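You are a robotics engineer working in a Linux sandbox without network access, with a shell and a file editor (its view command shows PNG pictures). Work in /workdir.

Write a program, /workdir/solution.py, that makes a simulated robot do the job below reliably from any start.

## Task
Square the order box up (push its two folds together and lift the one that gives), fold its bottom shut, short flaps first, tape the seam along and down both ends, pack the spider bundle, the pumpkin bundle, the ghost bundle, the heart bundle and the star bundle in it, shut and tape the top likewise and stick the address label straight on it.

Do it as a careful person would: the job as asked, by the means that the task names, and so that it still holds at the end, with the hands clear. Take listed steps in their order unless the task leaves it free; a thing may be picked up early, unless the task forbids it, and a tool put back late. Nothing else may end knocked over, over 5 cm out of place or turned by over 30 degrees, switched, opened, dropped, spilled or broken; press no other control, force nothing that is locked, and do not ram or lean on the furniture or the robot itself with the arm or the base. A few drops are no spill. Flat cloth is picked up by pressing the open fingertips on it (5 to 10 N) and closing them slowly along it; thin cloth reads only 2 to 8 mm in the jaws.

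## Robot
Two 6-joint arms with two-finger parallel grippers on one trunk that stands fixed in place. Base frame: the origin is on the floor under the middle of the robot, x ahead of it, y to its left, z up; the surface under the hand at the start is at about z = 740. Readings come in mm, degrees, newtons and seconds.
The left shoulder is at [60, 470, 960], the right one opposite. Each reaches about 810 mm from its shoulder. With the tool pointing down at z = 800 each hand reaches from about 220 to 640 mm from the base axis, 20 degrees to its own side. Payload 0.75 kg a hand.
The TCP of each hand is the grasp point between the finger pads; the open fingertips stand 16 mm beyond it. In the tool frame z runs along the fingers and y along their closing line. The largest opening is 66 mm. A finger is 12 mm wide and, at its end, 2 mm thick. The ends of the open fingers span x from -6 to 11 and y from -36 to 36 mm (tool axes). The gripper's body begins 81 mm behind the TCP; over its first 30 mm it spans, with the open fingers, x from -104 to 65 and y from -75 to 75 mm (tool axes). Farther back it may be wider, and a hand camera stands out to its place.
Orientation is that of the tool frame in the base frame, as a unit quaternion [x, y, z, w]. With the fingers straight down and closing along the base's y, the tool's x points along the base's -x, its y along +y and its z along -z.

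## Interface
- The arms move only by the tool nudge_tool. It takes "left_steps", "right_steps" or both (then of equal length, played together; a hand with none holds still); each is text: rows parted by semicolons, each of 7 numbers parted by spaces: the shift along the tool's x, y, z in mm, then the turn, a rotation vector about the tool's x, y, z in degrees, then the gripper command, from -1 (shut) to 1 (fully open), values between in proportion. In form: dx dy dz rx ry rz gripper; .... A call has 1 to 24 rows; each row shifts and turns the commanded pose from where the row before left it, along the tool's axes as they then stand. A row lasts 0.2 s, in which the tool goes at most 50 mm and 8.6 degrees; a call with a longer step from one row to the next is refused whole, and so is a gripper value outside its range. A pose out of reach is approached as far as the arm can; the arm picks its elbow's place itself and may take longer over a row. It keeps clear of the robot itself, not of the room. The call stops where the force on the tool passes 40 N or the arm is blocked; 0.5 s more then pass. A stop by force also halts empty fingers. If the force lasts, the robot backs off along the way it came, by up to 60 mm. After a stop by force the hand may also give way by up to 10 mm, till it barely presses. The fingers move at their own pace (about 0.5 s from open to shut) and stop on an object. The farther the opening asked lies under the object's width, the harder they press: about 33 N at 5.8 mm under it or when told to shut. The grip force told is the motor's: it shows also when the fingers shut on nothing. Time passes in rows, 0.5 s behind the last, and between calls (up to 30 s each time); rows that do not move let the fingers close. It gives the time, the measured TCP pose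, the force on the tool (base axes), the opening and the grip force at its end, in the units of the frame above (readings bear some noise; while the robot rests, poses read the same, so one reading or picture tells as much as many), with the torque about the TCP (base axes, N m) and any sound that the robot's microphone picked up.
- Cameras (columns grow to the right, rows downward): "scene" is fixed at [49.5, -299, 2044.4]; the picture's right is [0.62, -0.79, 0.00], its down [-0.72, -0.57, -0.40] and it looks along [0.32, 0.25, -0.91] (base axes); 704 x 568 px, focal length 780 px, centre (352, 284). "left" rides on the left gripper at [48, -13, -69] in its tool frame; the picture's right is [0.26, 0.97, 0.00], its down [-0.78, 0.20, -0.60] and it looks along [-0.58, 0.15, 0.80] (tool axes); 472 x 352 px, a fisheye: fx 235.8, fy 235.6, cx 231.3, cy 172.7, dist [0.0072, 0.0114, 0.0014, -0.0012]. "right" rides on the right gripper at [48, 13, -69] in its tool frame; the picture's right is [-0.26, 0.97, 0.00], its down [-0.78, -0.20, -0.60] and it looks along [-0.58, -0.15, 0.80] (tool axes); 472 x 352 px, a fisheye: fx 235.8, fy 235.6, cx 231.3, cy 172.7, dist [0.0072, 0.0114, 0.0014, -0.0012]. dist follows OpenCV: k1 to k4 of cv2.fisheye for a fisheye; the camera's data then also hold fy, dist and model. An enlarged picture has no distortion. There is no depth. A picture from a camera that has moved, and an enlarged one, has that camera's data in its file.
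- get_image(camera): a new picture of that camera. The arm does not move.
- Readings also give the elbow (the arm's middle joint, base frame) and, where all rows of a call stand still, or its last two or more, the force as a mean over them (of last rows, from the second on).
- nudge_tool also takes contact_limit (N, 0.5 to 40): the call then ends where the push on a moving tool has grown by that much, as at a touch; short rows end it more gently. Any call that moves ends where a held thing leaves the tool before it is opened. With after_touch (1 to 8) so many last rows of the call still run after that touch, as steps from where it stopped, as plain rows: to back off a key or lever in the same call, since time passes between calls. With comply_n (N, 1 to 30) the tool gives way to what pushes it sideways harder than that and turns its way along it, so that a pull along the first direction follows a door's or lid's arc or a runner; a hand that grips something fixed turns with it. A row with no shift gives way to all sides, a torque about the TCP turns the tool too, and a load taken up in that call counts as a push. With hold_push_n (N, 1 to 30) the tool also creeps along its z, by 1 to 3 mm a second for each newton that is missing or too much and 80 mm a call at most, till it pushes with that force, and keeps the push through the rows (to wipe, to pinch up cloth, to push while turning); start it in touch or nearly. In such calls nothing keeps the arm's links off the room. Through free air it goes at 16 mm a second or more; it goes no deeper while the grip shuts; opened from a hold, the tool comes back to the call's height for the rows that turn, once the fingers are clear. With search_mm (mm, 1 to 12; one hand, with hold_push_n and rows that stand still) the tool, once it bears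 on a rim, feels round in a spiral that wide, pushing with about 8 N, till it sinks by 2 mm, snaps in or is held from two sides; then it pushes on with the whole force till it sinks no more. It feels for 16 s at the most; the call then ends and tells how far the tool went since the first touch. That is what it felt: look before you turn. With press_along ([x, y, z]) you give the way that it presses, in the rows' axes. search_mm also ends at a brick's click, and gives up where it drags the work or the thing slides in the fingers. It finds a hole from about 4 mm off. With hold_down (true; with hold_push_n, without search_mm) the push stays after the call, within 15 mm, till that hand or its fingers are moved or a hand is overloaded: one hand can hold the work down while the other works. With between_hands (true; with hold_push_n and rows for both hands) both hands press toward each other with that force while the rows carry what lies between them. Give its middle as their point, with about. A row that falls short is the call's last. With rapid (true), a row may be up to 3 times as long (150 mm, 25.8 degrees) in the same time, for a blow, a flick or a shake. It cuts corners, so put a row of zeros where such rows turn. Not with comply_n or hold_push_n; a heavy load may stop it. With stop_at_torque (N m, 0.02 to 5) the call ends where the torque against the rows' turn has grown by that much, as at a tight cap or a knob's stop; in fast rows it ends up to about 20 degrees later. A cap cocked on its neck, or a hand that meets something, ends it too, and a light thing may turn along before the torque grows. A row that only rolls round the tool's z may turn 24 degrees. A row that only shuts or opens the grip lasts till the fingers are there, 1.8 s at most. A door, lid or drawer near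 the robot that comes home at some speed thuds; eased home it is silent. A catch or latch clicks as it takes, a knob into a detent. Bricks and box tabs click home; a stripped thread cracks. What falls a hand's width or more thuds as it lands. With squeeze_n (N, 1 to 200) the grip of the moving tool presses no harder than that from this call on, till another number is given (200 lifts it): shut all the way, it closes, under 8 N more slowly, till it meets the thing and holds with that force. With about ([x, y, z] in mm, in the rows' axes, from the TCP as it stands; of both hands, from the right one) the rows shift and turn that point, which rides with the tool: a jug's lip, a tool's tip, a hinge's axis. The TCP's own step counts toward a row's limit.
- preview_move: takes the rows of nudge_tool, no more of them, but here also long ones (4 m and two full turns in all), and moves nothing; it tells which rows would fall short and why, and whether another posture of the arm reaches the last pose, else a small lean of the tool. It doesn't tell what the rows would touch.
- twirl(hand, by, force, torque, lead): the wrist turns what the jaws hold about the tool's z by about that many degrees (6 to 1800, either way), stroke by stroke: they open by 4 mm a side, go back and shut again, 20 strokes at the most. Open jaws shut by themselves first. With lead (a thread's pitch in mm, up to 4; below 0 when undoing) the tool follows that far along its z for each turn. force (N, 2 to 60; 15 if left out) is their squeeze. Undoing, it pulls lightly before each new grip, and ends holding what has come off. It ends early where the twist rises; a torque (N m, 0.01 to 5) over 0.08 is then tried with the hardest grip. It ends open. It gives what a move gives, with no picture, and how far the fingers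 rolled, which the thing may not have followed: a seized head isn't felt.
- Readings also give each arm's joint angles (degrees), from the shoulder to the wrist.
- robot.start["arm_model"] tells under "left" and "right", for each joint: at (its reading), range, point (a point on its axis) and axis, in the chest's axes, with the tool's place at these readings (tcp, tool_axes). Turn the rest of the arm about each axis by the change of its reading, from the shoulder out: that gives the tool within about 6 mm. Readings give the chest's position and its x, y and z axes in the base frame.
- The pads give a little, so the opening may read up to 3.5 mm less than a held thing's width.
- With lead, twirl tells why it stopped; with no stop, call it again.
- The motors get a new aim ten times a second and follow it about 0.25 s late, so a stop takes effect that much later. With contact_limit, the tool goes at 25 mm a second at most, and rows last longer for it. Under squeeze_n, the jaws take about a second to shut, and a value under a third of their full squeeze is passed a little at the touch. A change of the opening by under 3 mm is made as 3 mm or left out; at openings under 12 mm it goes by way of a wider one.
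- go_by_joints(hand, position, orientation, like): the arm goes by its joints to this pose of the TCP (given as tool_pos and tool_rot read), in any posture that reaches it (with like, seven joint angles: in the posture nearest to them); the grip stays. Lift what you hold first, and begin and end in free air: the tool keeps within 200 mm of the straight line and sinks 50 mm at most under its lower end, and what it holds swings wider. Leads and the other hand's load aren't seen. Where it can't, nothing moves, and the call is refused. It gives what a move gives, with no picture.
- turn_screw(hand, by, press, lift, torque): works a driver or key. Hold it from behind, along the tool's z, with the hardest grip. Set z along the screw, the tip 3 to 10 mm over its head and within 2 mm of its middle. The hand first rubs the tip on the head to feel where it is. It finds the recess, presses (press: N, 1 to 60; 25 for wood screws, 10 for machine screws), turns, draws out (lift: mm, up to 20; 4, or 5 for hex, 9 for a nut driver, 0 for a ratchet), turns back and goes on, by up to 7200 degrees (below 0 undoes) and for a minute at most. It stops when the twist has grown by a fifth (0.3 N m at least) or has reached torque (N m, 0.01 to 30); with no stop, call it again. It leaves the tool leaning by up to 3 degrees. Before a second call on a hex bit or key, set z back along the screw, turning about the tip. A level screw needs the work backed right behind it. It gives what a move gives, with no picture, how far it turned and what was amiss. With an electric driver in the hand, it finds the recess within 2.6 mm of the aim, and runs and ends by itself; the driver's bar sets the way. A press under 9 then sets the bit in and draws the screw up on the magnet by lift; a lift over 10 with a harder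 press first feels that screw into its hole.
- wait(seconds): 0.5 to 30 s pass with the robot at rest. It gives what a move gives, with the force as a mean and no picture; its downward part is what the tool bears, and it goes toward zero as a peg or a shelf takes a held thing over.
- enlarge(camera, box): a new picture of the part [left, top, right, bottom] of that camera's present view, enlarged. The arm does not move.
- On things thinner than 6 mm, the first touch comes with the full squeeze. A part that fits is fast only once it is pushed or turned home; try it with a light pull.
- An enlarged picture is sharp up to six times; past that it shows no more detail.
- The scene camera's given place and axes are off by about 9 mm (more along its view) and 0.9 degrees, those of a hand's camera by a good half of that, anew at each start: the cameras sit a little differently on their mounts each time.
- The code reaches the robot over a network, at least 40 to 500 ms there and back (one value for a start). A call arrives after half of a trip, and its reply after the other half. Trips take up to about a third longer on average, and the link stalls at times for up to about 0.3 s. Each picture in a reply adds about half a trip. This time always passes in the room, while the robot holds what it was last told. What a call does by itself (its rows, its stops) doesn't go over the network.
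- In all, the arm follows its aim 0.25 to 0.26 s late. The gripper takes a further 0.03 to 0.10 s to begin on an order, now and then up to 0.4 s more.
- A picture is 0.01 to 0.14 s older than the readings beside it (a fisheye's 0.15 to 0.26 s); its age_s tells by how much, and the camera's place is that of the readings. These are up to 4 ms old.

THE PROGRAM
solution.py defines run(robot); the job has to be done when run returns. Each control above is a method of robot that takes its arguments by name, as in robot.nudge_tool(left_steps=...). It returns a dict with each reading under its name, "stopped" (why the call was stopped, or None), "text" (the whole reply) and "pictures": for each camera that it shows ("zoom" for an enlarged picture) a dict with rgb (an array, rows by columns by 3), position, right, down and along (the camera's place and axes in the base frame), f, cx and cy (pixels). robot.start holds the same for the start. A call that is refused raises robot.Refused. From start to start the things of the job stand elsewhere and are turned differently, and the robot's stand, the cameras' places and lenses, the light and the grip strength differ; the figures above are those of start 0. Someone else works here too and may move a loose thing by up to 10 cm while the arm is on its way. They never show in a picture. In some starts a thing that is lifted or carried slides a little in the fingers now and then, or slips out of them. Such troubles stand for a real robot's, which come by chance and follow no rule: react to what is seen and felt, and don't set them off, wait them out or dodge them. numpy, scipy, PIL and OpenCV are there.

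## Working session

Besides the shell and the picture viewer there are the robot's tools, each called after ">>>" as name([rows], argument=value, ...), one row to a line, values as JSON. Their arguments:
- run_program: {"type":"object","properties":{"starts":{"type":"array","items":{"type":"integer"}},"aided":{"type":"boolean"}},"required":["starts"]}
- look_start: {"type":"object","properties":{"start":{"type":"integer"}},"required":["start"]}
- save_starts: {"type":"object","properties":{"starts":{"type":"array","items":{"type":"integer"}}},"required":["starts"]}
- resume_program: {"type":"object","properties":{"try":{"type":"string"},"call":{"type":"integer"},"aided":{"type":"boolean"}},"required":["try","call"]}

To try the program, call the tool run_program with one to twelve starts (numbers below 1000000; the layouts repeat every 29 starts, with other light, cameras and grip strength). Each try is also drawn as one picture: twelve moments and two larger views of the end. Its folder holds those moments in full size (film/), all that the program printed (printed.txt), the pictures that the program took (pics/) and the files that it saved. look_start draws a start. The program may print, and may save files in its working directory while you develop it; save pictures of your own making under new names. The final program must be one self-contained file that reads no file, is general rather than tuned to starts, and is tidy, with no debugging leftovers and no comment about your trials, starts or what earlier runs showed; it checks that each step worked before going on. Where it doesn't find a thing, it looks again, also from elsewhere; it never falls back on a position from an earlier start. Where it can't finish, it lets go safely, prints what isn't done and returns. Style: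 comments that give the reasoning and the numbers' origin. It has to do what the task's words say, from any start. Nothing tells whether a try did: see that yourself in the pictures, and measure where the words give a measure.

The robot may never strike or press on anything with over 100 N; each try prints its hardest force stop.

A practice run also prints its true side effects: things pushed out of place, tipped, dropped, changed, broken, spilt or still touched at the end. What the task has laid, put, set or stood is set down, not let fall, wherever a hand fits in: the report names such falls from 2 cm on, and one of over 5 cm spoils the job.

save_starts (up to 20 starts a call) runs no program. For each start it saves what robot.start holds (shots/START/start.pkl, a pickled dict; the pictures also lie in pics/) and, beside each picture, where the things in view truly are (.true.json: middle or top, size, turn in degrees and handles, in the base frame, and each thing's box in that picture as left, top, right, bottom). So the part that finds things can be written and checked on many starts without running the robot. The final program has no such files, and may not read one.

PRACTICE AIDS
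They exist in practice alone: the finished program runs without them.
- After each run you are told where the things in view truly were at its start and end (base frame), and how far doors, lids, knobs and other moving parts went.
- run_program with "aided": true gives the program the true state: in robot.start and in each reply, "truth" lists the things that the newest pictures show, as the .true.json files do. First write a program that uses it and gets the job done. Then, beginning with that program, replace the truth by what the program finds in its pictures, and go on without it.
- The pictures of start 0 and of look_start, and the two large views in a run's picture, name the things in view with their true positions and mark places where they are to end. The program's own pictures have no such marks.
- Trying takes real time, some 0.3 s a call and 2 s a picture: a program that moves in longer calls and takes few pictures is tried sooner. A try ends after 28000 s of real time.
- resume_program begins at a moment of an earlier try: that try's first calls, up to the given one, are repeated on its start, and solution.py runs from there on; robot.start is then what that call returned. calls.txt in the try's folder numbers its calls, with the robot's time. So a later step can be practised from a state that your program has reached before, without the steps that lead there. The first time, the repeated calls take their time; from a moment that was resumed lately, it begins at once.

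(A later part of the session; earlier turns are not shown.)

View /workdir/v/a.png

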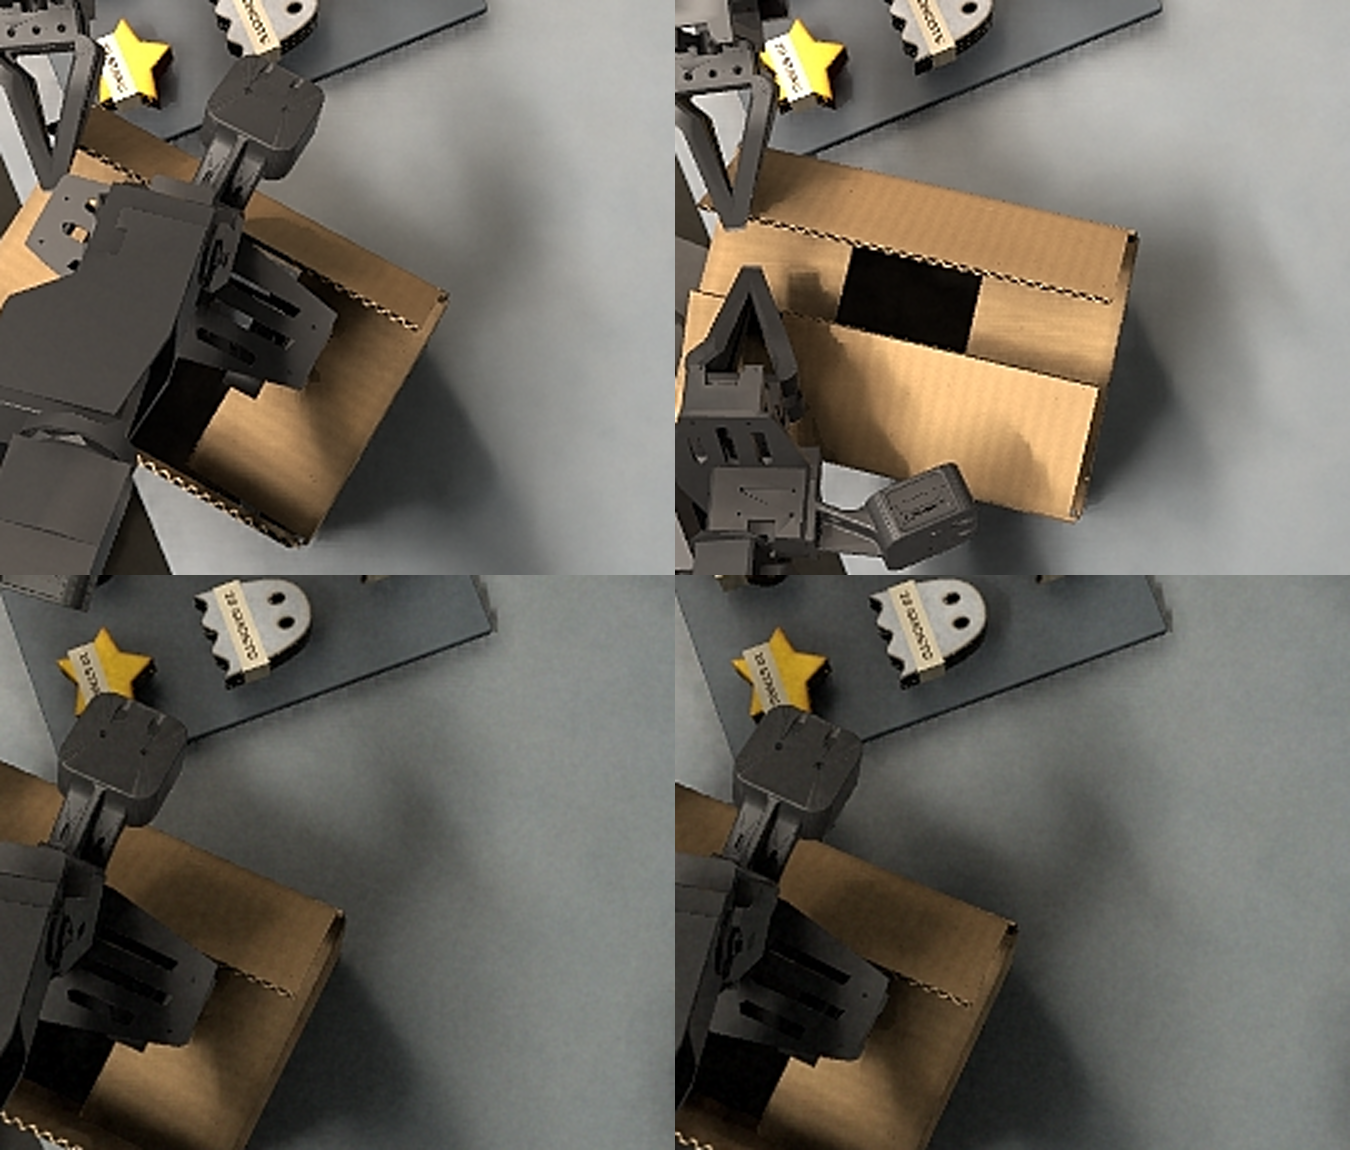

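```bash
cd /workdir && ls && wc -l src/* && cat src/8_job.py
```

```text
__pycache__
build.sh
dev
lg
lr
ls1
mock
mont.py
pc
pics
rl
runs
shots
solution.py
src
src_070
src_073
src_074
src_075
src_076
src_077
start0
v
   219 src/1_base.py
   435 src/2_vision.py
   300 src/3_motion.py
   150 src/4_things.py
   234 src/5_poses.py
   157 src/6_look.py
   210 src/7_plan.py
   843 src/8_job.py
  2548 total
# ---------------------------------------------------------------- the job

def carried(pose, old, new):
    """Where a pose gets to when what it belongs to slides from one place to another."""
    R = spin(2, new[2] - old[2])
    return pose.but(p=R @ (pose.p - level(old)) + level(new), R=R @ pose.R)


def with_flaps(*angles):
    return [{'flaps': np.array(four, float)} for four in angles]


SEAM = [(u, 1.5 * CARD) for u in range(-100, 101, 20)]
END_WALL = HALF_LONG + CARD


class Job(Planning):
    def __init__(self, robot):
        super().__init__(robot)
        self.stand = self.packing = self.spot = None        # where the flaps are folded, the box packed, bundles handed over
        self.grasp = HANGING                                # the gun's pose in the tool's axes
        self.drift = self.sunk = ZERO                       # corrections to the roller's aim

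    def steps(self):
        return [('find the things', self.survey),
                ('square the box up', self.square_up),
                ('stand it bottom up', lambda: self.again(self.stand_up, [{'lying': True}, {'lying': False}])),
                ('fold the bottom shut', self.fold_flaps),
                ('tape the bottom', self.tape_seam),
                ('turn the box over', self.turn_over),
                *[(f'pack the {bundle.name} bundle', functools.partial(self.pack, bundle)) for bundle in BUNDLES],
                ('fold the top shut', self.fold_flaps),
                ('tape the top', self.tape_seam),
                ('stick the label on', self.stick_label)]

    # ------------------------------------------------------------ when something goes wrong

    def back_off(self):
        """Stop pushing, let go of the box, and draw the hands back and up. What they carry stays in them."""
        for hand in ('right', 'left'):
            arm = self.arm[hand]
            empty = arm.load is None
            pose = arm.pose.but(gap=min(arm.width + 20, OPEN) if empty and arm.width > 1.5 else 0)
            back = pose.moved(5 * Z - 20 * empty * pose.R[:, 2])
            above = back.moved(max(self.top.c[2] + 110 - (back.p + back.R @ arm.contact)[2], 0) * Z)
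            for goal in (pose, back, above):
                with contextlib.suppress(Trouble):
                    self.go(mm=12, rest=3, touching=True, **{hand: goal})

    def again(self, step, shapes=({},), times=3):
        """Try a step until it works. After a failure the box is sought anew, in the shapes that it may now have."""
        for _ in range(times - 1):
            try:
                return step()
            except Trouble as trouble:
                say(f'{trouble}; trying again', [f.name for f in traceback.extract_tb(trouble.__traceback__)][1:4])
                self.back_off()
                self.find_box(shapes)
        return step()

    def lay_down(self, hand, path, above=75, gap=OPEN):
        """Lower what the hand carries along a path, and let go of it."""
        arm, path = self.arm[hand], [pose.but(gap=0) for pose in path]
        self.to(**{hand: path[0].moved(above * Z)})
        self.settle(hand, mm=3)
        self.go(mm=12, touching=True, **{hand: path[0].moved(15 * Z)})
        self.go(mm=5, touching=True, **{hand: path})
        self.grip(**{hand: gap})
        arm.carry(None)
        self.go(mm=15, **{hand: arm.aim.moved(max(above, 90) * Z)})

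    def give_up(self):
        """Put back what the hands carry, and take them out of the way."""
        self.back_off()
        for hand, arm in self.arm.items():
            with contextlib.suppress(Trouble):
                if arm.load is not None:
                    self.lay_down(hand, arm.way_back, 130)
                self.park(hand)

    # ------------------------------------------------------------ squaring

    def square_up(self):
        self.stand = self.choose_stand(TABLE + 163.5)
        # The seam between the layers is some 8 mm over the table; other heights make up for the error of the feel.
        seams = itertools.cycle((7.3, 5.8, 8.8, 7.3, 4.8))

        def attempt():
            self.arm['right'].carry(None)
            if self.box.shear < 14:
                self.box.shear = FLAT
            if self.box.shear < 50:
                self.make_room()
            if self.box.shear < 76:
                self.arm['right'].carry(None, contact=OUTER_TIP)
                if self.box.shear < 14:
                    self.open_folds(next(seams))
                else:
                    self.catch_fold()
                self.bend_walls()

        self.again(attempt, [{'shear': shear} for shear in (FLAT, 25, 45, 65, 85)], times=8)
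        self.arm['right'].carry(None)

    def make_room(self):
        """Slide the flat box under the fingertips. It may slip under them, so it can take several goes."""
        for _ in range(4):
            way = self.way_to_room(self.stand)
            if way is None:
                return
            spots, shear = {hand: self.dragging(hand, way) for hand in HANDS}, self.box.shear

            def tips(place, shear, up, push=0):
                return {hand: on_flat_box(place, hand, *spot, shear).moved(up * Z).but(push=-push * Z) for hand, spot in spots.items()}

            self.to(**tips(way[0], shear, 85))
            self.see(*CAMERAS, moved=(6, 2), shear=shear / 8)
            if norm(self.place - way[0]) < 15:
                # Walls that have sprung up are pressed down along their arc, and let up the same way.
                arc = np.linspace(shear, 0, 4)
                self.go(mm=15, touching=True, **both([tips(way[0], angle, 15) for angle in arc]))
                self.go(mm=8, touching=True, **both([tips(place, 0, 0, 6) for place in way]))
                self.go(mm=15, **both([*(tips(way[-1], angle, 5) for angle in arc[::-1]), tips(way[-1], shear, 85)]))
                self.place = way[-1]
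                self.see(*CAMERAS, moved=(40, 20), shear=shear / 4)

    def set_stop(self, *hands):
        """Feel for the table beside the folds with these hands, and give its height for each. The left tip is then
        set down at its fold as a stop: there it cannot ride up over the card."""
        flat = self.flat
        self.go(**{hand: [at_fold(flat, hand, 15, up) for up in (80, 16)] for hand in hands})
        self.feel_down(**{hand: at_fold(flat, hand, 15, 7) for hand in hands})
        table = {hand: self.arm[hand].point[2] - TABLE for hand in hands}
        # A tip that is pressed on the table sticks there, so it is lifted for the way.
        self.go(mm=5, touching=True, **{hand: at_fold(flat, hand, 15, table[hand] + (3 if hand == 'left' else 12)) for hand in hands})
        stop = at_fold(flat, 'left', 0, table['left'])
        self.go(mm=3, touching=True, left=[stop.moved(2 * Z), stop.but(push=-5 * Z)])
        return table

    def open_folds(self, seam):
        """Push the folds together and lift the right one, by a tip that high over the table."""
        self.approach(lambda: {hand: at_fold(self.flat, hand, 15, 100) for hand in HANDS})
        left, right, flat, table = self.arm['left'], self.arm['right'], self.flat, self.set_stop(*HANDS)

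        def tips(out, push, lift=0):
            """The table's friction bears some of the push for the left tip."""
            return {'left': at_fold(flat, 'left', max(out, 0), table['left']).but(push=0.75 * push * flat.u - 5 * Z),
                    'right': at_fold(flat, 'right', out, table['right'] + seam + lift, push)}

        self.go(mm=4, right=tips(9, 0)['right'])
        self.settle('right')
        self.go(mm=3, touching=True, **tips(-3, 0))
        # The creases buckle under some 25 N. The readings are led to 32 N, since the robot stops at 40.
        push, spans = 10, []
        for lift in (0, 0, 0, 25):
            self.go(mm=3, touching=True, **tips(0, push, lift))
            spans.append(norm(right.point - left.point))
            push += min(0.6 * (32 - max(norm(right.force), norm(left.force))), 32 - push, 2 if lift else 10)
        peek()
        self.go(mm=5, touching=True, **tips(-6, 0.7 * push, 60))
        peek()
        # A box that opens is 8 mm shorter from fold to fold by now; one that tilts as a plate is not.
        shorter = spans[2] - norm(right.point - left.point)
        log('span', np.array(spans), shorter, table)
        self.box.shear = 28
        if shorter < 3 or not self.look('scene', moved=(25, 8), shear=8) or self.box.shear < 15:
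            self.box.shear = FLAT
            self.go(mm=6, touching=True, **both([tips(0, 6, 4), tips(15, 0, 4)]))
            raise Trouble('the fold did not give')

    def catch_fold(self):
        """Get the tip into the notch of walls that stand open already. They are soft, so the inner tip presses them
        down to a known height. At a lean of 3.5 degrees the outer one is then level with the notch."""
        self.approach(lambda: {'left': at_fold(self.flat, 'left', 15, 100),
                               'right': at_rising_fold(self.flat, self.box.shear, 3.5).moved(25 * self.flat.u + 70 * Z)}, shear=6)
        self.set_stop('left')
        flat, shear = self.flat, min(self.box.shear - 7, 50)
        self.go(mm=6, touching=True, right=[at_rising_fold(flat, angle, 3.5).moved(out * flat.u)
                                            for angle, out in ((self.box.shear + 5, 18), (shear, 14), (shear, 0))])
        self.go(deg=4, touching=True, right=[at_rising_fold(flat, shear, lean, -4 * flat.u) for lean in (3.5, 14)])
        self.box.shear = shear
        peek()

    def bend_walls(self):
        """Swing the walls up against the left tip, and on past square to where they meet, at 135 degrees.
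        From there they spring back to about 84. Aimed at the stop, the push does not tip the box."""
        right, flat, stop = self.arm['right'], self.flat, self.arm['left'].pose
        arc = [at_rising_fold(flat, shear, np.interp(shear, (30, 76), (18, 9))) for shear in np.linspace(self.box.shear, 76, 7)]
        self.go(mm=7, touching=True, left=[stop.but(push=5 * flat.u - 3 * Z)] * len(arc),
                right=[pose.but(push=5 * unit(stop.p - pose.p - pose.R @ OUTER_TIP)) for pose in arc])
        peek()
        # The stop has to make way for the left wall. From then on a push downward keeps the box from sliding.
        pinning = -15 * Z - 4 * flat.u
        self.go(mm=7, deg=4, touching=True, right=at_rising_fold(flat, 79, 7, pinning))
        peek()
        if abs(right.pose.p[2] - right.aim.p[2]) > 12:
            raise Trouble('the finger has slipped off the fold')
        home = unit(level(SHOULDER['left'] - stop.p))
        self.go(mm=12, touching=True, left=[stop.moved(up * Z - out * flat.u + back * home) for out, up, back in ((12, 10, 0), (45, 65, 5), (55, 130, 70))],
                right=[at_rising_fold(flat, shear, 6, pinning) for shear in (82, 88, 96)])
        self.box.shear = 96
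        if self.look('left', 'scene', moved=(30, 6), shear=8) and self.box.shear < 85:
            raise Trouble('the box slides instead of bending')
        flat = self.flat
        self.park('left')
        self.go(mm=7, touching=True, right=[at_rising_fold(flat, shear, 5, -down * Z - on * flat.u)
                                            for shear, down, on in ((105, 13, 2), (115, 10, 1), (125, 8, 0), (135, 8, 0))])
        peek()
        self.go(mm=8, touching=True, right=[at_rising_fold(flat, shear, 5) for shear in range(128, 87, -8)])
        # The outer tip may have wedged itself into the notch, so the inner one holds the box down while it is drawn out.
        inner, tilted = right.aim.p - right.aim.R @ OUTER_TIP, at_rising_fold(flat, 88, -14)
        self.go(deg=4, touching=True, right=tilted.but(p=inner + tilted.R @ OUTER_TIP, push=-3 * Z))
        peek()
        self.go(right=[right.aim.but(push=ZERO).moved(out * flat.u + up * Z) for out, up in ((0, 25), (50, 90))])
        self.box.shear = 84
        self.see('scene', 'right', moved=(40, 10), shear=8)
        if self.box.shear < 70:
            raise Trouble('the box does not stay square')

    def stand_up(self):
        """Take the tube by its upper near flap and stand it on its far flaps, at the place where it is to be shut."""
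        if not self.box.lying:
            return
        slant, _ = self.flap_slant(self.place, self.stand)

        def lying():
            return self.flat._replace(c=self.box.middle(self.place))

        def held(depth):
            return on_upper_flap(lying(), 0, depth, DIP, slant).moved(HALF_WIDE * cos(self.box.shear) * self.flat.u)

        self.approach(lambda: {'right': held(-35).moved(30 * Z).but(gap=54)})
        self.go(right=held(-15))
        self.go(mm=10, right=held(30))
        self.grip(right=0)
        if not 1 < self.arm['right'].width < 7:
            raise Trouble('the fingers have missed the flap')
        middle = np.r_[lying().c[:2], self.place[2]]
        path = [standing_up(middle, self.stand, slant, t).moved(HALF_WIDE * cos(self.box.shear) * heading(yaw))
                for t, yaw in np.linspace((0, middle[2]), (1, self.stand[2]), 10)]
        self.go(mm=12, deg=4, touching=True, right=path)
        self.go(mm=5, touching=True, right=path[-1].moved(-40 * Z))
        peek()
        self.box.lying, self.place = False, self.stand
        self.grip(right=54)
        self.go(mm=12, right=path[-1].moved(20 * Z - 8 * self.flat.e))
        self.see('scene', 'right', moved=(40, 15), shear=8, flaps=5)

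    # ------------------------------------------------------------ folding

    def fold_flaps(self):
        """Fold whichever flaps of the upper end still stand, the short ones first."""
        def attempt():
            if self.box.flaps[[1, 3]].max() < 10:
                if self.box.far_flaps:
                    self.carry_open_box(self.choose_stand(self.top.c[2]))
                else:
                    self.lock_square()
            if self.box.flaps[[1, 3]].min() < 55:
                self.fold_short_flaps()
            if self.box.flaps[[0, 2]].min() < 30:
                self.fold_long_flaps()

        self.again(attempt, with_flaps((0, 0, 0, 0), (0, 17, 0, -17), (0, 30, 0, 30), (0, 80, 0, 80), (18, 85, 18, 85), (45, 88, 45, 88)), 5)

    def lock_square(self):
        """A short flap that leans in by 16 degrees keeps the tube square, but only a square tube lets it in.
        So both are gripped, which squares it, and the right one is bent in while the left hand makes way."""
        self.approach(lambda: {hand: pose.but(gap=50) for hand, pose in astride_short_flaps(self.top, 12, 115).items()}, shear=3)
        top = self.top
        self.go(**astride_short_flaps(top, 8, 88))
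< truncated lines 306-588 >
...he box between both hands, when its flaps are folded and give no hold."""
        if apart(new, self.place) < 10:
            return
        z = self.top.c[2] - 35
        self.take_corners(z, 50, 6)
        self.go(mm=6, deg=2, touching=True, **both([at_corners(Site.of(place, z), force=6) for place in np.linspace(self.place, new, 4)]))
        self.place = new
        self.leave_corners(Site.of(new, z), 50, 0, 90)
        self.see(*CAMERAS, moved=(15, 6), flaps=4)
        if norm(self.place - new) > 25:
            raise Trouble('the box has not come along')

    def turn_over(self):
        """Hold the box between both hands and roll it over in the air, where its flaps swing clear of all.
        Its outline is the same either way up; the tape tells which it is."""
        self.packing, self.spot = self.choose_packing()
        taped, upright = {'flaps': np.full(4, 90.0), 'far_flaps': 0}, {'flaps': np.zeros(4), 'far_flaps': 90}

        def bottom_up():
            vars(self.box).update(taped)
            lead = self.tape_at(self.box_views(*CAMERAS), SEAM)
            if (lead > 0.4).sum() < (lead < 0.4).sum():
                vars(self.box).update(upright)
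            return not self.box.far_flaps

        def attempt():
            if self.box.far_flaps and not bottom_up():
                return
            new = self.choose_landing(self.packing)
            site, slope, _ = turning_over(self.place, new)[0]
            self.take_corners(site.c[2], slope, 10)
            path = turning_over(self.place, new)
            self.go(mm=12, deg=4, touching=True, **both([at_corners(*step, force=13) for step in path]))
            peek()
            vars(self.box).update(upright)
            self.place = new
            self.leave_corners(*path[-1], 130)
            self.see(*CAMERAS, moved=(20, 8), flaps=4)
            if bottom_up():
                raise Trouble('the box has not turned over')

        self.again(attempt, [upright])

    def carry_open_box(self, new):
        """Lift it a little by its short flaps and set it down at the new place. From where one hand does not get
        to its flap, the other one drags it nearer first."""
        for _ in range(3):
            if apart(new, self.place) < 10:
                return
            hands = [hand for hand, pose in by_short_flaps(self.top, 60, False).items() if self.arm[hand].gets_to(pose)] or HANDS

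            def at_flaps(up, bent=False, gap=None):
                return {hand: pose.but(gap=gap) for hand, pose in by_short_flaps(self.top, up, bent).items() if hand in hands}

            self.park(*set(HANDS) - set(hands))
            self.approach(lambda: at_flaps(60, gap=56))
            self.go(mm=12, **at_flaps(42))
            self.go(mm=10, touching=True, **at_flaps(0))
            old, poses = self.place, at_flaps(0, True, 0)
            self.go(mm=4, touching=True, **poses)
            self.pinch_short_flaps(*hands)
            end, lift = (new, 14) if len(hands) == 2 else (np.r_[new[:2], old[2]], 2)
            path = [(place, lift) for place in np.linspace(old, end, 6)] + [(end, -1)]
            self.go(mm=10, deg=4, touching=True,
                    **{hand: [carried(pose, old, place).moved(up * Z) for place, up in path] for hand, pose in poses.items()})
            peek()
            self.place = end
            self.grip(**dict.fromkeys(hands, 56))
            for up in (5, 60):
                self.go(mm=12, touching=True, **at_flaps(up))
            self.see(*CAMERAS, moved=(15, 6) if len(hands) == 2 else (60, 30), flaps=6)

    # ------------------------------------------------------------ packing

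    def pack(self, bundle):
        def attempt():
            for hand, arm in self.arm.items():
                # After a failure, a bundle that is still held goes back to where it was taken, for a fresh grip.
                if arm.load is not None and arm.width > 15:
                    self.lay_down(hand, arm.way_back)
                arm.carry(None)
            if apart(self.place, self.packing) > 14:
                self.packing, self.spot = self.choose_packing(stay=True)
                self.carry_open_box(self.packing)
            if bundle not in self.bundles:
                self.locate_bundles()
            if bundle in self.unpacked:
                place, z = self.bundles.pop(bundle)
                if norm(place[:2] - self.spot[:2]) > 25 or abs(wrap(place[2] + bundle.closing - self.spot[2], 180)) > 20:
                    place = self.hand_over(bundle, place, z)
                self.stow(bundle, place)
                self.unpacked.remove(bundle)

        self.again(attempt, times=5)

    def locate_bundles(self):
        """Find those that are not packed yet. One that has slipped may lie anywhere on its way, or in the box already."""
        self.park(*HANDS)
        box, board, middle = self.box.panels(self.place), at_place(BOARD, self.board), (self.board + self.spot) / 2
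        views = [self.view('scene', level(place) + (TABLE + 30) * Z) for place in (self.board, self.spot)]

        def find(views):
            found, least = find_bundles(views, self.unpacked, middle, BOARD_TOP + BUNDLE_HEIGHT, box)
            for bundle, place in found.items():
                # Whether it lies on the board or on the table tells the height of its top.
                z = (BOARD_TOP if board.distance(level(place) + (TABLE + 5) * Z) < 10 else TABLE) + BUNDLE_HEIGHT
                found[bundle] = refine_bundle(views, bundle, place, z), z
                log('locate', bundle.name, found[bundle], true_thing(bundle.name + ' bundle'))
            return found, least * all(place is not None for place, _ in found.values())

        try:
            self.bundles = self.seek('next bundle', find, 0.43, 'left', level(middle) + TABLE * Z, views)
        except Trouble:
            if not self.in_box(self.unpacked[0]):
                raise
            del self.unpacked[0]

    def in_box(self, bundle):
        """Whether the right camera sees that bundle on the floor of the box."""
        floor = level(self.place) + (TABLE + 2 * CARD + BUNDLE_HEIGHT) * Z
        view = self.look_from('right', floor, 290, steep=78)
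        found, score = find_bundles([view], [bundle], floor, floor[2])
        log('in box', found, score)
        return score > 0.4 and norm(found[bundle][:2] - floor[:2]) < HALF_LONG

    def take_bundle(self, hand, bundle, place, z, grip):
        """grip gives the hand's pose for a place of the bundle, whose top is at z. The hand's own camera has the last word."""
        arm = self.arm[hand]
        for _ in range(3):
            expected, pose = place, grip(place)
            self.to(**{hand: pose.moved(-80 * pose.R[:, 2])})
            view = self.view(hand)
            place = refine_bundle([view], bundle, expected, z)
            log('seen', bundle.name, place, true_thing(bundle.name + ' bundle'))
            if place is None:
                raise Trouble(f'the {bundle.name} bundle is not where it was')
            shot_bundle(view, bundle, place, z)
            if norm(place[:2] - expected[:2]) < 20:
                break
        pose = grip(place)
        self.go(mm=15, **{hand: pose.moved(-35 * pose.R[:, 2])})
        self.settle(hand, mm=2)
        self.go(mm=8, **{hand: pose})
        self.settle(hand, mm=3)
        if self.lag(hand) > 7:
            raise Trouble(f'a finger has landed on the {bundle.name} bundle')
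        self.grip(**{hand: 0})
        # Their widths are 43 to 54 mm.
        if arm.width < 35:
            raise Trouble(f'the fingers have missed the {bundle.name} bundle')
        arm.carry(np.array([[0, 0, 3, 42.0]]), [pose])
        self.go(mm=15, **{hand: arm.aim.moved(70 * Z)})
        log('held', arm.width, true_thing(bundle.name + ' bundle'))
        if arm.width < 35:
            raise Trouble(f'the {bundle.name} bundle has slipped out')

    def hand_over(self, bundle, place, z):
        """The left hand brings a bundle to the spot, leaning as far as its reach asks for. Gives its place there.
        So far out it is less exact than the right one, so it takes the bundle deeper, and where its sides are parallel."""
        things = Solids.of([PLATE]).plus(self.box.panels(self.place))

        def at(place, z, flip, lean, tilt, depth):
            site = Site.of(place + [0, 0, bundle.closing + flip], z)
            return at_bundle(site, lean, tilt, depth).moved(bundle.flat * heading(place[2] + 90))

        def poses(place, flip, lean, tilt, turned):
            """Taking it from there, and leaving it."""
            depth = 19 - abs(tilt) / 5
            return (at(place, z, flip, lean, tilt, depth),
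                    at(self.spot + [0, 0, turned - bundle.closing], TABLE + BUNDLE_HEIGHT - 1, flip, lean, 0, depth))

        def worth(flip, lean, tilt, turned):
            """A tilt takes up some of the opening, which has only 11 mm to spare."""
            taking, leaving = poses(place, flip, lean, tilt, turned)
            ease = self.ease([('left', pose) for pose in (taking, taking.moved(70 * Z), leaving)], things)
            return min(ease, 9) - abs(tilt) / 5 - abs(lean - PACKING_LEAN) / 20

        way = max(itertools.product((0, 180), (0, 12, 23, 35, 45), range(-25, 26, 5), (0, 180)), key=lambda way: worth(*way))
        log('how', way, worth(*way))
        self.take_bundle('left', bundle, place, z, lambda place: poses(place, *way)[0])
        self.lay_down('left', [poses(place, *way)[1]])
        self.to(left=Pose(np.array([340, 280, 950.0]), frame(-Z, x=Y)))
        return self.spot + [0, 0, way[-1] - bundle.closing]

    def stow(self, bundle, place):
        """The right hand takes it from the spot and sets it on the floor of the box."""
        arm, flip = self.arm['right'], 180 * (cos(place[2] + bundle.closing - self.spot[2]) < 0)

        def grip(place):
            """A long bundle is taken off its middle, to keep it from the wall."""
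            site = Site.of(place + [0, 0, bundle.closing + flip], TABLE + BUNDLE_HEIGHT)
            return at_bundle(site, PACKING_LEAN).moved(-max(0, bundle.length / 2 - 33) * site.e)

        self.take_bundle('right', bundle, place, TABLE + BUNDLE_HEIGHT, grip)
        self.approach(lambda: {'right': in_slot(self.place, bundle.slot).moved(190 * Z)})
        slot = in_slot(self.place, bundle.slot)
        for up in (160, 70):
            self.go(mm=15, right=slot.moved(up * Z))
            self.settle('right')
        self.go(mm=12, touching=True, right=slot.moved(15 * Z))
        self.go(mm=5, touching=True, right=slot)
        if arm.width < 30 or self.lag('right') > 14:
            raise Trouble(f'the {bundle.name} bundle does not go in')
        self.grip(right=OPEN)
        arm.carry(None)
        self.go(mm=15, right=slot.moved(190 * Z).but(gap=OPEN))
        peek()
        log('stowed', true_in_box(self, bundle.name + ' bundle'))

    # ------------------------------------------------------------ the label

    def stick_label(self):
        self.again(lambda: self.slide_box(self.choose_labelling()))
        self.again(self.lay_label)
        self.again(self.rub_label)

    def take_label(self):
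        """Pinch the end that overhangs the feeder, and peel the label off upward."""
        for _ in range(4):
            view = self.look_from('right', level(self.label) + LABEL_HEIGHT * Z, 210, steep=60)
            seen = refine_label(view, self.label, LABEL_HEIGHT)
            log('label', seen, true_thing('address label'))
            if seen is not None:
                break
            self.seek_label([view])
        else:
            raise Trouble('the label does not look as it should')
        self.label, label = seen, Site.of(seen, LABEL_HEIGHT)
        self.to(right=pinching(label, -70, 60, gap=30))
        self.go(mm=15, right=pinching(label, -65, 0, gap=30))
        self.settle('right')
        self.go(mm=8, right=pinching(label, -36, 4, gap=30))
        self.grip(right=0)
        self.go(mm=6, touching=True, right=[pinching(label, u, up) for u, up in ((-32, 25), (-25, 55), (-25, 110))])
        peek()
        log('label', true_thing('address label'))
        self.arm['right'].carry(np.array([[0, 0, 40, 45.0]]), [pinching(label, -36, 8)])
        self.to(right=pinching(label_site(self.top), -10, 110))
        if refine_label(self.view('scene', label.c), seen, LABEL_HEIGHT) is not None:
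            self.arm['right'].carry(None)
            raise Trouble('the label has stayed on its feeder')

    def lay_label(self):
        """Its free end meets the box first. The left hand holds that down while the right one lets go."""
        if self.arm['right'].load is None:
            self.take_label()
        self.approach(lambda: {'right': pinching(label_site(self.top), -10, 110), 'left': on_label(label_site(self.top), 110, 0, 60)})
        label = label_site(self.top)
        self.go(mm=10, right=pinching(label, -14, 68))
        peek('left')
        log('label', true_thing('address label'))
        self.go(mm=6, touching=True, right=[pinching(label, u, up) for u, up in ((-24, 42), (-32, 22), (-36, 8))])
        self.go(left=on_label(label, 15, 0, 15))
        self.go(mm=5, touching=True, left=[on_label(label, 15, 0), on_label(label, 15, 0, 0, 6)])
        self.go(rest=3, touching=True, right=pinching(label, -36, 9, gap=12))
        self.arm['right'].carry(None)
        with contextlib.suppress(Trouble):
            self.go(mm=6, touching=True, right=[pinching(label, u, up, gap=12) for u, up in ((-60, 9), (-75, 25))])
            self.go(mm=8, touching=True, left=on_label(label, 15, 0, 20))

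    def rub_label(self):
        """Rub it on from the middle outward, and see that it lies straight."""
        label = label_site(self.top)
        self.park('right')
        self.to(left=on_label(label, 0, 0, 20))
        for e, u in itertools.product((0, -20, 20), (-44, 44)):
            self.go(mm=10, touching=True,
                    left=[on_label(label, 0, e, 6), on_label(label, 0, e, 0, 5), on_label(label, u, e, 0, 5), on_label(label, u, e, 8)])
        self.go(left=on_label(label, 60, 0, 70))
        self.park('left')
        views = self.box_views('scene')
        fit_box(self.rig, self.box, views, moved=(10, 4))
        label = label_site(self.top)
        seen = refine_label(views[0], np.r_[label.c[:2], yaw_of(label.u)], label.c[2])
        say('label', seen, self.place, true_thing('address label'), true_box())
        if seen is None or abs(wrap(seen[2] - self.place[2], 180)) > 6:
            raise Trouble('the label does not lie straight on the box')


def run(robot):
    job = Job(robot)
    steps = job.steps()
    for k, (_, step) in enumerate(steps):
        try:
            step()
        except Trouble as trouble:
            print(f'Stopped, because {trouble}. Not done: {", ".join(name for name, _ in steps[k:])}.')
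            job.give_up()
            return
    print('The box is packed, taped and labelled.')
```

```bash
cd /workdir && sed -n 300,592p src/8_job.py
```

```text
        self.go(**tips(begin, 30))
        self.settle(*HANDS, mm=4)
        self.go(mm=6, touching=True, **both([tips(angles) for angles in (*np.linspace(begin, (40, 40), 5), *range(50, 101, 10))]))
        peek()
        # The flaps may meet the bundles before the end, which does no harm.
        with contextlib.suppress(Stopped):
            self.go(mm=6, touching=True, **both([tips(angle) for angle in (110, 120, 130)]))
        peek()
        self.call('wait', seconds=20)
        self.go(mm=8, touching=True, **both([tips(angle, 1) for angle in range(120, 59, -10)]))
        self.go(**{hand: pose.moved(40 * Z) for hand, pose in tips(50, 25).items()})
        self.box.flaps = np.array([0, 80, 0, 80.0])
        self.see(*CAMERAS, moved=(20, 8), flaps=(3, 6, 3, 6))

    def fold_long_flaps(self):
        """The long flaps jam on short ones that stand up at all. So the right hand holds these down until the far
        flap lies over them, and then fetches the near one. One hand always presses the box on the table."""
        self.approach(lambda: {'left': over_long_flap(self.top, 'left', 0, 50), 'right': between_short_flaps(self.top, 85, 33)})
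        top = self.top

        def start(hand, most):
            self.go(**{hand: over_long_flap(top, hand, 0, 10)})
            self.go(mm=5, touching=True, **{hand: [over_long_flap(top, hand, angle, force=10) for angle in (3, 10, 20, 30, most)]})
            peek()
            if self.lag(hand) > 16:
                raise Trouble('a long flap jams')

        self.go(right=between_short_flaps(top, 60, 33))
        self.settle('right')
        self.go(mm=10, touching=True, right=between_short_flaps(top, 1, 33))
        self.grip(right=60)
        self.go(mm=5, touching=True, right=between_short_flaps(top, -15, 60))
        peek()
        start('left', 42)
        self.grip(right=33)
        self.go(mm=15, right=between_short_flaps(top, 100, 33).moved(-13 * top.e))
        self.box.flaps = np.array([0, 88, 42, 88], float)
        self.to(right=over_long_flap(top, 'right', 0, 35))
        start('right', 45)
        # Bent that far, a flap stays at about 18 degrees, and a fingertip on its face can take it on from there.
        for hand, flap in (('right', 0), ('left', 2)):
            self.go(mm=9, touching=True, **{hand: [over_long_flap(top, hand, 30), over_long_flap(top, hand, 18, 28)]})
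            self.box.flaps[flap] = 18
            self.to(**{hand: on_long_flap(top, hand, 15, 30).moved(25 * Z)})
            self.go(mm=12, **{hand: on_long_flap(top, hand, 15, 10)})
            self.go(mm=6, touching=True, **{hand: [on_long_flap(top, hand, angle, force=np.interp(angle, (15, 45, 81, 92), (0, 7, 7, 11)))
                                                   for angle in range(15, 93, 11)]})
            self.box.flaps[flap] = 90
            peek()
        if self.lag(*HANDS) > 16:
            raise Trouble('the long flaps do not shut')
        self.call('wait', seconds=15)
        self.go(mm=8, touching=True, **both([{hand: on_long_flap(top, hand, angle, off) for hand in HANDS}
                                             for angle, off in ((88, 0), (75, 0), (60, 0), (45, 3), (45, 45))]))
        self.box.flaps = np.array([45, 88, 45, 88.0])
        self.see(*CAMERAS, moved=(20, 8), flaps=(10, 2, 10, 2))
        if self.box.flaps[[0, 2]].min() < 25:
            raise Trouble('a long flap has sprung back')

    # ------------------------------------------------------------ taping

    def tape_seam(self):
        """Where the tape has not taken, another strip goes over it."""
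        shapes = with_flaps((45, 88, 45, 88), (90, 90, 90, 90))
        for _ in range(3):
            self.again(lambda: self.slide_box(self.choose_taping()), shapes)
            self.again(self.take_gun, shapes)
            try:
                self.hold_flaps()
                self.tape_right_end()
                self.tape_along()
                self.tape_left_end()
            except Trouble as trouble:
                say(f'{trouble}; taping again', [f.name for f in traceback.extract_tb(trouble.__traceback__)][1:4])
                self.back_off()
            self.again(self.put_gun_back, shapes)
            if self.again(self.tape_shows, shapes):
                return
            say('no tape; trying again')
            self.find_box(shapes)
        raise Trouble('the tape does not take all along')

    def take_gun(self):
        """The hand's own camera has the last word on where the handle is."""
        arm = self.arm['right']
        if arm.load is not None and arm.width > 15:
            return
        # A gun that has slipped out goes back to where it was first taken.
        arm.carry(None, arm.way_back)
        for _ in range(4):
            self.to(right=over_gun(self.gun, self.gun_twist(self.gun)))
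            view = self.view('right')
            seen = refine([view], HANDLE.plus(HUB), red_like, self.gun)
            log('gun', seen, true_thing('red tape gun'))
            if seen is not None:
                break
            self.seek_gun([view])
        else:
            raise Trouble('the tape gun does not look as it should')
        shot(view, at_place(HANDLE.plus(HUB), seen))
        self.gun, twist = seen, self.gun_twist(seen)
        self.to(right=at_handle(seen, 110, twist))
        self.go(right=at_handle(seen, 55, twist))
        self.settle('right')
        self.go(mm=12, right=at_handle(seen, 0, twist))
        self.settle('right', mm=2)
        self.grip(right=0)
        # The handle is 22 mm thick.
        if not 17 < arm.width < 26:
            raise Trouble('the fingers have missed the handle')
        arm.carry(gun_balls(HANGING), arm.way_back or [laying_gun(seen, hang, twist) for hang in np.linspace(HANG, 0, 7)])
        self.go(mm=8, rest=3, touching=True, right=at_handle(seen, 110, twist))
        self.go(mm=20, right=at_handle(seen, 250, twist))
        self.hold_gun(HANGING)

    def hold_gun(self, grasp):
        arm, self.grasp = self.arm['right'], grasp
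        arm.carry(gun_balls(grasp), arm.way_back, grasp.p + grasp.R @ ROLLER)

    def put_gun_back(self):
        self.take_gun()
        self.lay_down('right', self.arm['right'].way_back, 130, 54)
        peek()
        log('gun', self.gun, true_thing('red tape gun'))

    def see_gun(self, mm, deg):
        """Measure how the gun sits in the fingers. The left camera looks along the seam, the scene camera across it."""
        arm, grasp = self.arm['right'], self.grasp
        tool, load, arm.load = arm.pose, arm.load, None
        views = [self.view('left', masked=()), self.view('scene', tool.p + tool.R @ arm.contact)]
        arm.load = load

        def changed(x):
            R = turn(x[3:]) @ grasp.R
            return Pose(grasp.p + x[:3] + (grasp.R - R) @ ROLLER / 4, R)

        def solids_at(x):
            return TAPE.placed(*changed(x)[:2]).placed(tool.p, tool.R)

        fit = fit_outline(views, solids_at, lambda x: [view.eye for view in views], tape_like, np.zeros(6),
                          np.diag([mm, mm / 2, mm, deg, deg, deg]) ** 2)
        shot_all(views, solids_at(fit.x))
        log('gunfit', fit.good, fit.points, '%.2f' % fit.share, fit.x)
        if fit.share > 0.3:
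            self.hold_gun(changed(fit.x))
        log('roller', self.roller(), true_roller(self))

    def twist_gun(self, deg, swing=0):
        """The handle has 6 to 10 degrees of play to either side in the fingers, which a push on the roller takes up.
        Laid far back, the gun also swings away from the hand by a few degrees."""
        R = self.grasp.R @ spin(2, deg + math.degrees(math.asin(self.grasp.R[1, 0]))) @ spin(1, -swing)
        self.hold_gun(Pose(self.grasp.p + (self.grasp.R - R) @ (32 * X), R))

    def roller(self):
        """Where the roller's axis is by the readings: (u, e, z) from the middle of the shut flaps' surface."""
        arm, top = self.arm['right'], self.top
        return (arm.pose.p + arm.pose.R @ arm.contact - top.at(0, 0, 1.5 * CARD)) @ np.column_stack([top.u, top.e, Z])

    def roll(self, u, z, lean=8, push=(0, 0)):
        """Bring the roller's axis there. The tape's pull and the joints' friction put it off by up to 15 mm, which
        the readings show, so the aim is corrected. Where the roller presses, the aim follows it instead: the push is
        right only if it is reckoned from where the card is met."""
        pressed = np.array([push[0], 0, push[1]]) != 0
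        self.sunk = self.sunk * pressed
        for _ in range(3):
            top = self.top._replace(c=self.top.at(*(self.drift + self.sunk)))
            self.go(mm=6, deg=3, touching=True, right=with_roller(top, self.grasp, u, z, lean, push))
            miss = self.roller() - [u, 0, z] - self.sunk
            self.drift = np.clip(self.drift - 0.7 * miss * ~pressed, -20, 20)
            self.sunk = np.clip(self.sunk + 0.7 * miss * pressed, -12, 12)
            if norm(miss * [1, 1.7, 1]) < 5:
                break
        log('roll', (u, z, lean, push), self.roller(), self.drift, self.sunk, true_roller(self))

    def hold_flaps(self):
        """The left hand shuts both long flaps, and keeps the box from sliding under the gun."""
        self.approach(lambda: {'left': across_seam(self.top, 110)}, flaps=(5, 1, 5, 1))
        top = self.top
        self.go(mm=8, touching=True, left=[across_seam(top, 60), across_seam(top, 0, 5), across_seam(top, 0, 17)])
        self.box.flaps = np.full(4, 90.0)
        self.see('left', 'scene', moved=(10, 4), flaps=1)

    def tape_right_end(self):
        """Up the right end wall, over the edge in the air (pressed, the roller jams there), and the first 60 mm of the seam."""
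        wall, self.drift, self.sunk = END_WALL + ROLLER_RADIUS, ZERO, ZERO
        self.to(right=with_roller(self.top, self.grasp, 110, 70))
        for z, mm, deg in ((35, 9, 4), (28, 4, 2)):
            self.go(right=with_roller(self.top, self.grasp, 100, z))
            self.see_gun(mm, deg)
        self.go(right=[with_roller(self.top, self.grasp, *point) for point in ((150, 30), (145, -45, -6))])
        self.roll(wall + 10, -50, -6)
        self.twist_gun(6)
        for z in (-52, -28, -4):
            self.roll(wall, z, 0, (-4, 0))
        self.twist_gun(10)
        self.roll(wall + 2, 28)
        self.roll(90, 28)
        self.see_gun(4, 3)
        for u in (88, 52):
            self.roll(u, ROLLER_RADIUS, push=(0, -4.5))

    def tape_along(self):
        """That much tape holds the flaps shut, so the left hand can make way."""
        top = self.top
        self.go(mm=10, touching=True, left=[across_seam(top, 0), across_seam(top, 45)])
        self.go(left=beside_seam(top, 40))
        self.go(mm=8, touching=True, left=[beside_seam(top, 0), beside_seam(top, 0, 17)])
        self.look('scene', moved=(6, 2), flaps=1)
        for u, lean in ((10, 8), (-30, 15), (-70, 25), (-102, 35)):
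            self.roll(u, ROLLER_RADIUS, lean, (0, -4.5))

    def tape_left_end(self):
        """Down the left end wall with the gun laid back, which keeps its blade off. Raised again, it cuts the tape."""
        wall, top = END_WALL + ROLLER_RADIUS, self.top
        self.roll(-108, 26, 50)
        self.twist_gun(0)
        self.roll(-wall - 10, 18, 62)
        self.roll(-wall - 8, 2, 66)
        self.twist_gun(-6, 4)
        self.roll(-wall, -10, 61, (4.5, 0))
        self.see_gun(3, 3)
        for z in (-12, -32, -52):
            self.roll(-wall, z, 61, (4.5, 0))
        for lean in (48, 38, 28):
            self.roll(-wall, -52, lean, (3, 0))
        self.roll(-wall - 30, -50, 30)
        self.roll(-wall - 100, -10, 20)
        self.roll(-wall - 70, 70)
        self.go(mm=10, left=[beside_seam(top, 0), beside_seam(top, 60)])

    def tape_shows(self):
        """Whether tape runs along the seam and 35 mm or more down both ends. One spot may be lost in a glint."""
        self.to(**{hand: facing_end(self.top, hand) for hand in HANDS})
        views = self.box_views(*CAMERAS)
        if not fit_box(self.rig, self.box, views, moved=(10, 4), flaps=3).good:
            raise Trouble('the box does not look as it should')
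        ends = [self.tape_at([view], [(-SIDE[hand] * END_WALL, z) for z in (-10, -18, -26, -34)]) for hand, view in zip(HANDS, views)]
        log([self.tape_at([view], [(-SIDE[hand] * END_WALL, z) for z in (-42, -50, -58, -66)]) for hand, view in zip(HANDS, views)] and '')
        return all((part < 0.15).sum() <= 1 for part in (self.tape_at(views, SEAM), *ends))

    # ------------------------------------------------------------ moving the box

    def take_corners(self, z, slope, force):
        self.approach(lambda: at_corners(Site.of(self.place, z + 60), slope, out=50), flaps=2)
        site = Site.of(self.place, z)
        self.go(**at_corners(site, slope, out=20))
        self.settle(*HANDS, mm=3)
        self.go(mm=4, touching=True, rest=2, **both([at_corners(site, slope), at_corners(site, slope, force=force)]))

    def leave_corners(self, site, slope, rolled, up):
        self.go(mm=5, touching=True, **at_corners(site, slope, rolled, out=5))
        self.go(mm=12, **both([at_corners(site.moved(rise * Z), slope, rolled, out=35) for rise in (5, up)]))

    def slide_box(self, new):
        """Shift the box between both hands, when its flaps are folded and give no hold."""
        if apart(new, self.place) < 10:
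            return
        z = self.top.c[2] - 35
        self.take_corners(z, 50, 6)
        self.go(mm=6, deg=2, touching=True, **both([at_corners(Site.of(place, z), force=6) for place in np.linspace(self.place, new, 4)]))
        self.place = new
        self.leave_corners(Site.of(new, z), 50, 0, 90)
        self.see(*CAMERAS, moved=(15, 6), flaps=4)
        if norm(self.place - new) > 25:
            raise Trouble('the box has not come along')

    def turn_over(self):
        """Hold the box between both hands and roll it over in the air, where its flaps swing clear of all.
        Its outline is the same either way up; the tape tells which it is."""
        self.packing, self.spot = self.choose_packing()
        taped, upright = {'flaps': np.full(4, 90.0), 'far_flaps': 0}, {'flaps': np.zeros(4), 'far_flaps': 90}

        def bottom_up():
            vars(self.box).update(taped)
            lead = self.tape_at(self.box_views(*CAMERAS), SEAM)
            if (lead > 0.4).sum() < (lead < 0.4).sum():
                vars(self.box).update(upright)
            return not self.box.far_flaps

        def attempt():
            if self.box.far_flaps and not bottom_up():
                return
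            new = self.choose_landing(self.packing)
            site, slope, _ = turning_over(self.place, new)[0]
            self.take_corners(site.c[2], slope, 10)
            path = turning_over(self.place, new)
            self.go(mm=12, deg=4, touching=True, **both([at_corners(*step, force=13) for step in path]))
            peek()
            vars(self.box).update(upright)
            self.place = new
            self.leave_corners(*path[-1], 130)
            self.see(*CAMERAS, moved=(20, 8), flaps=4)
            if bottom_up():
```

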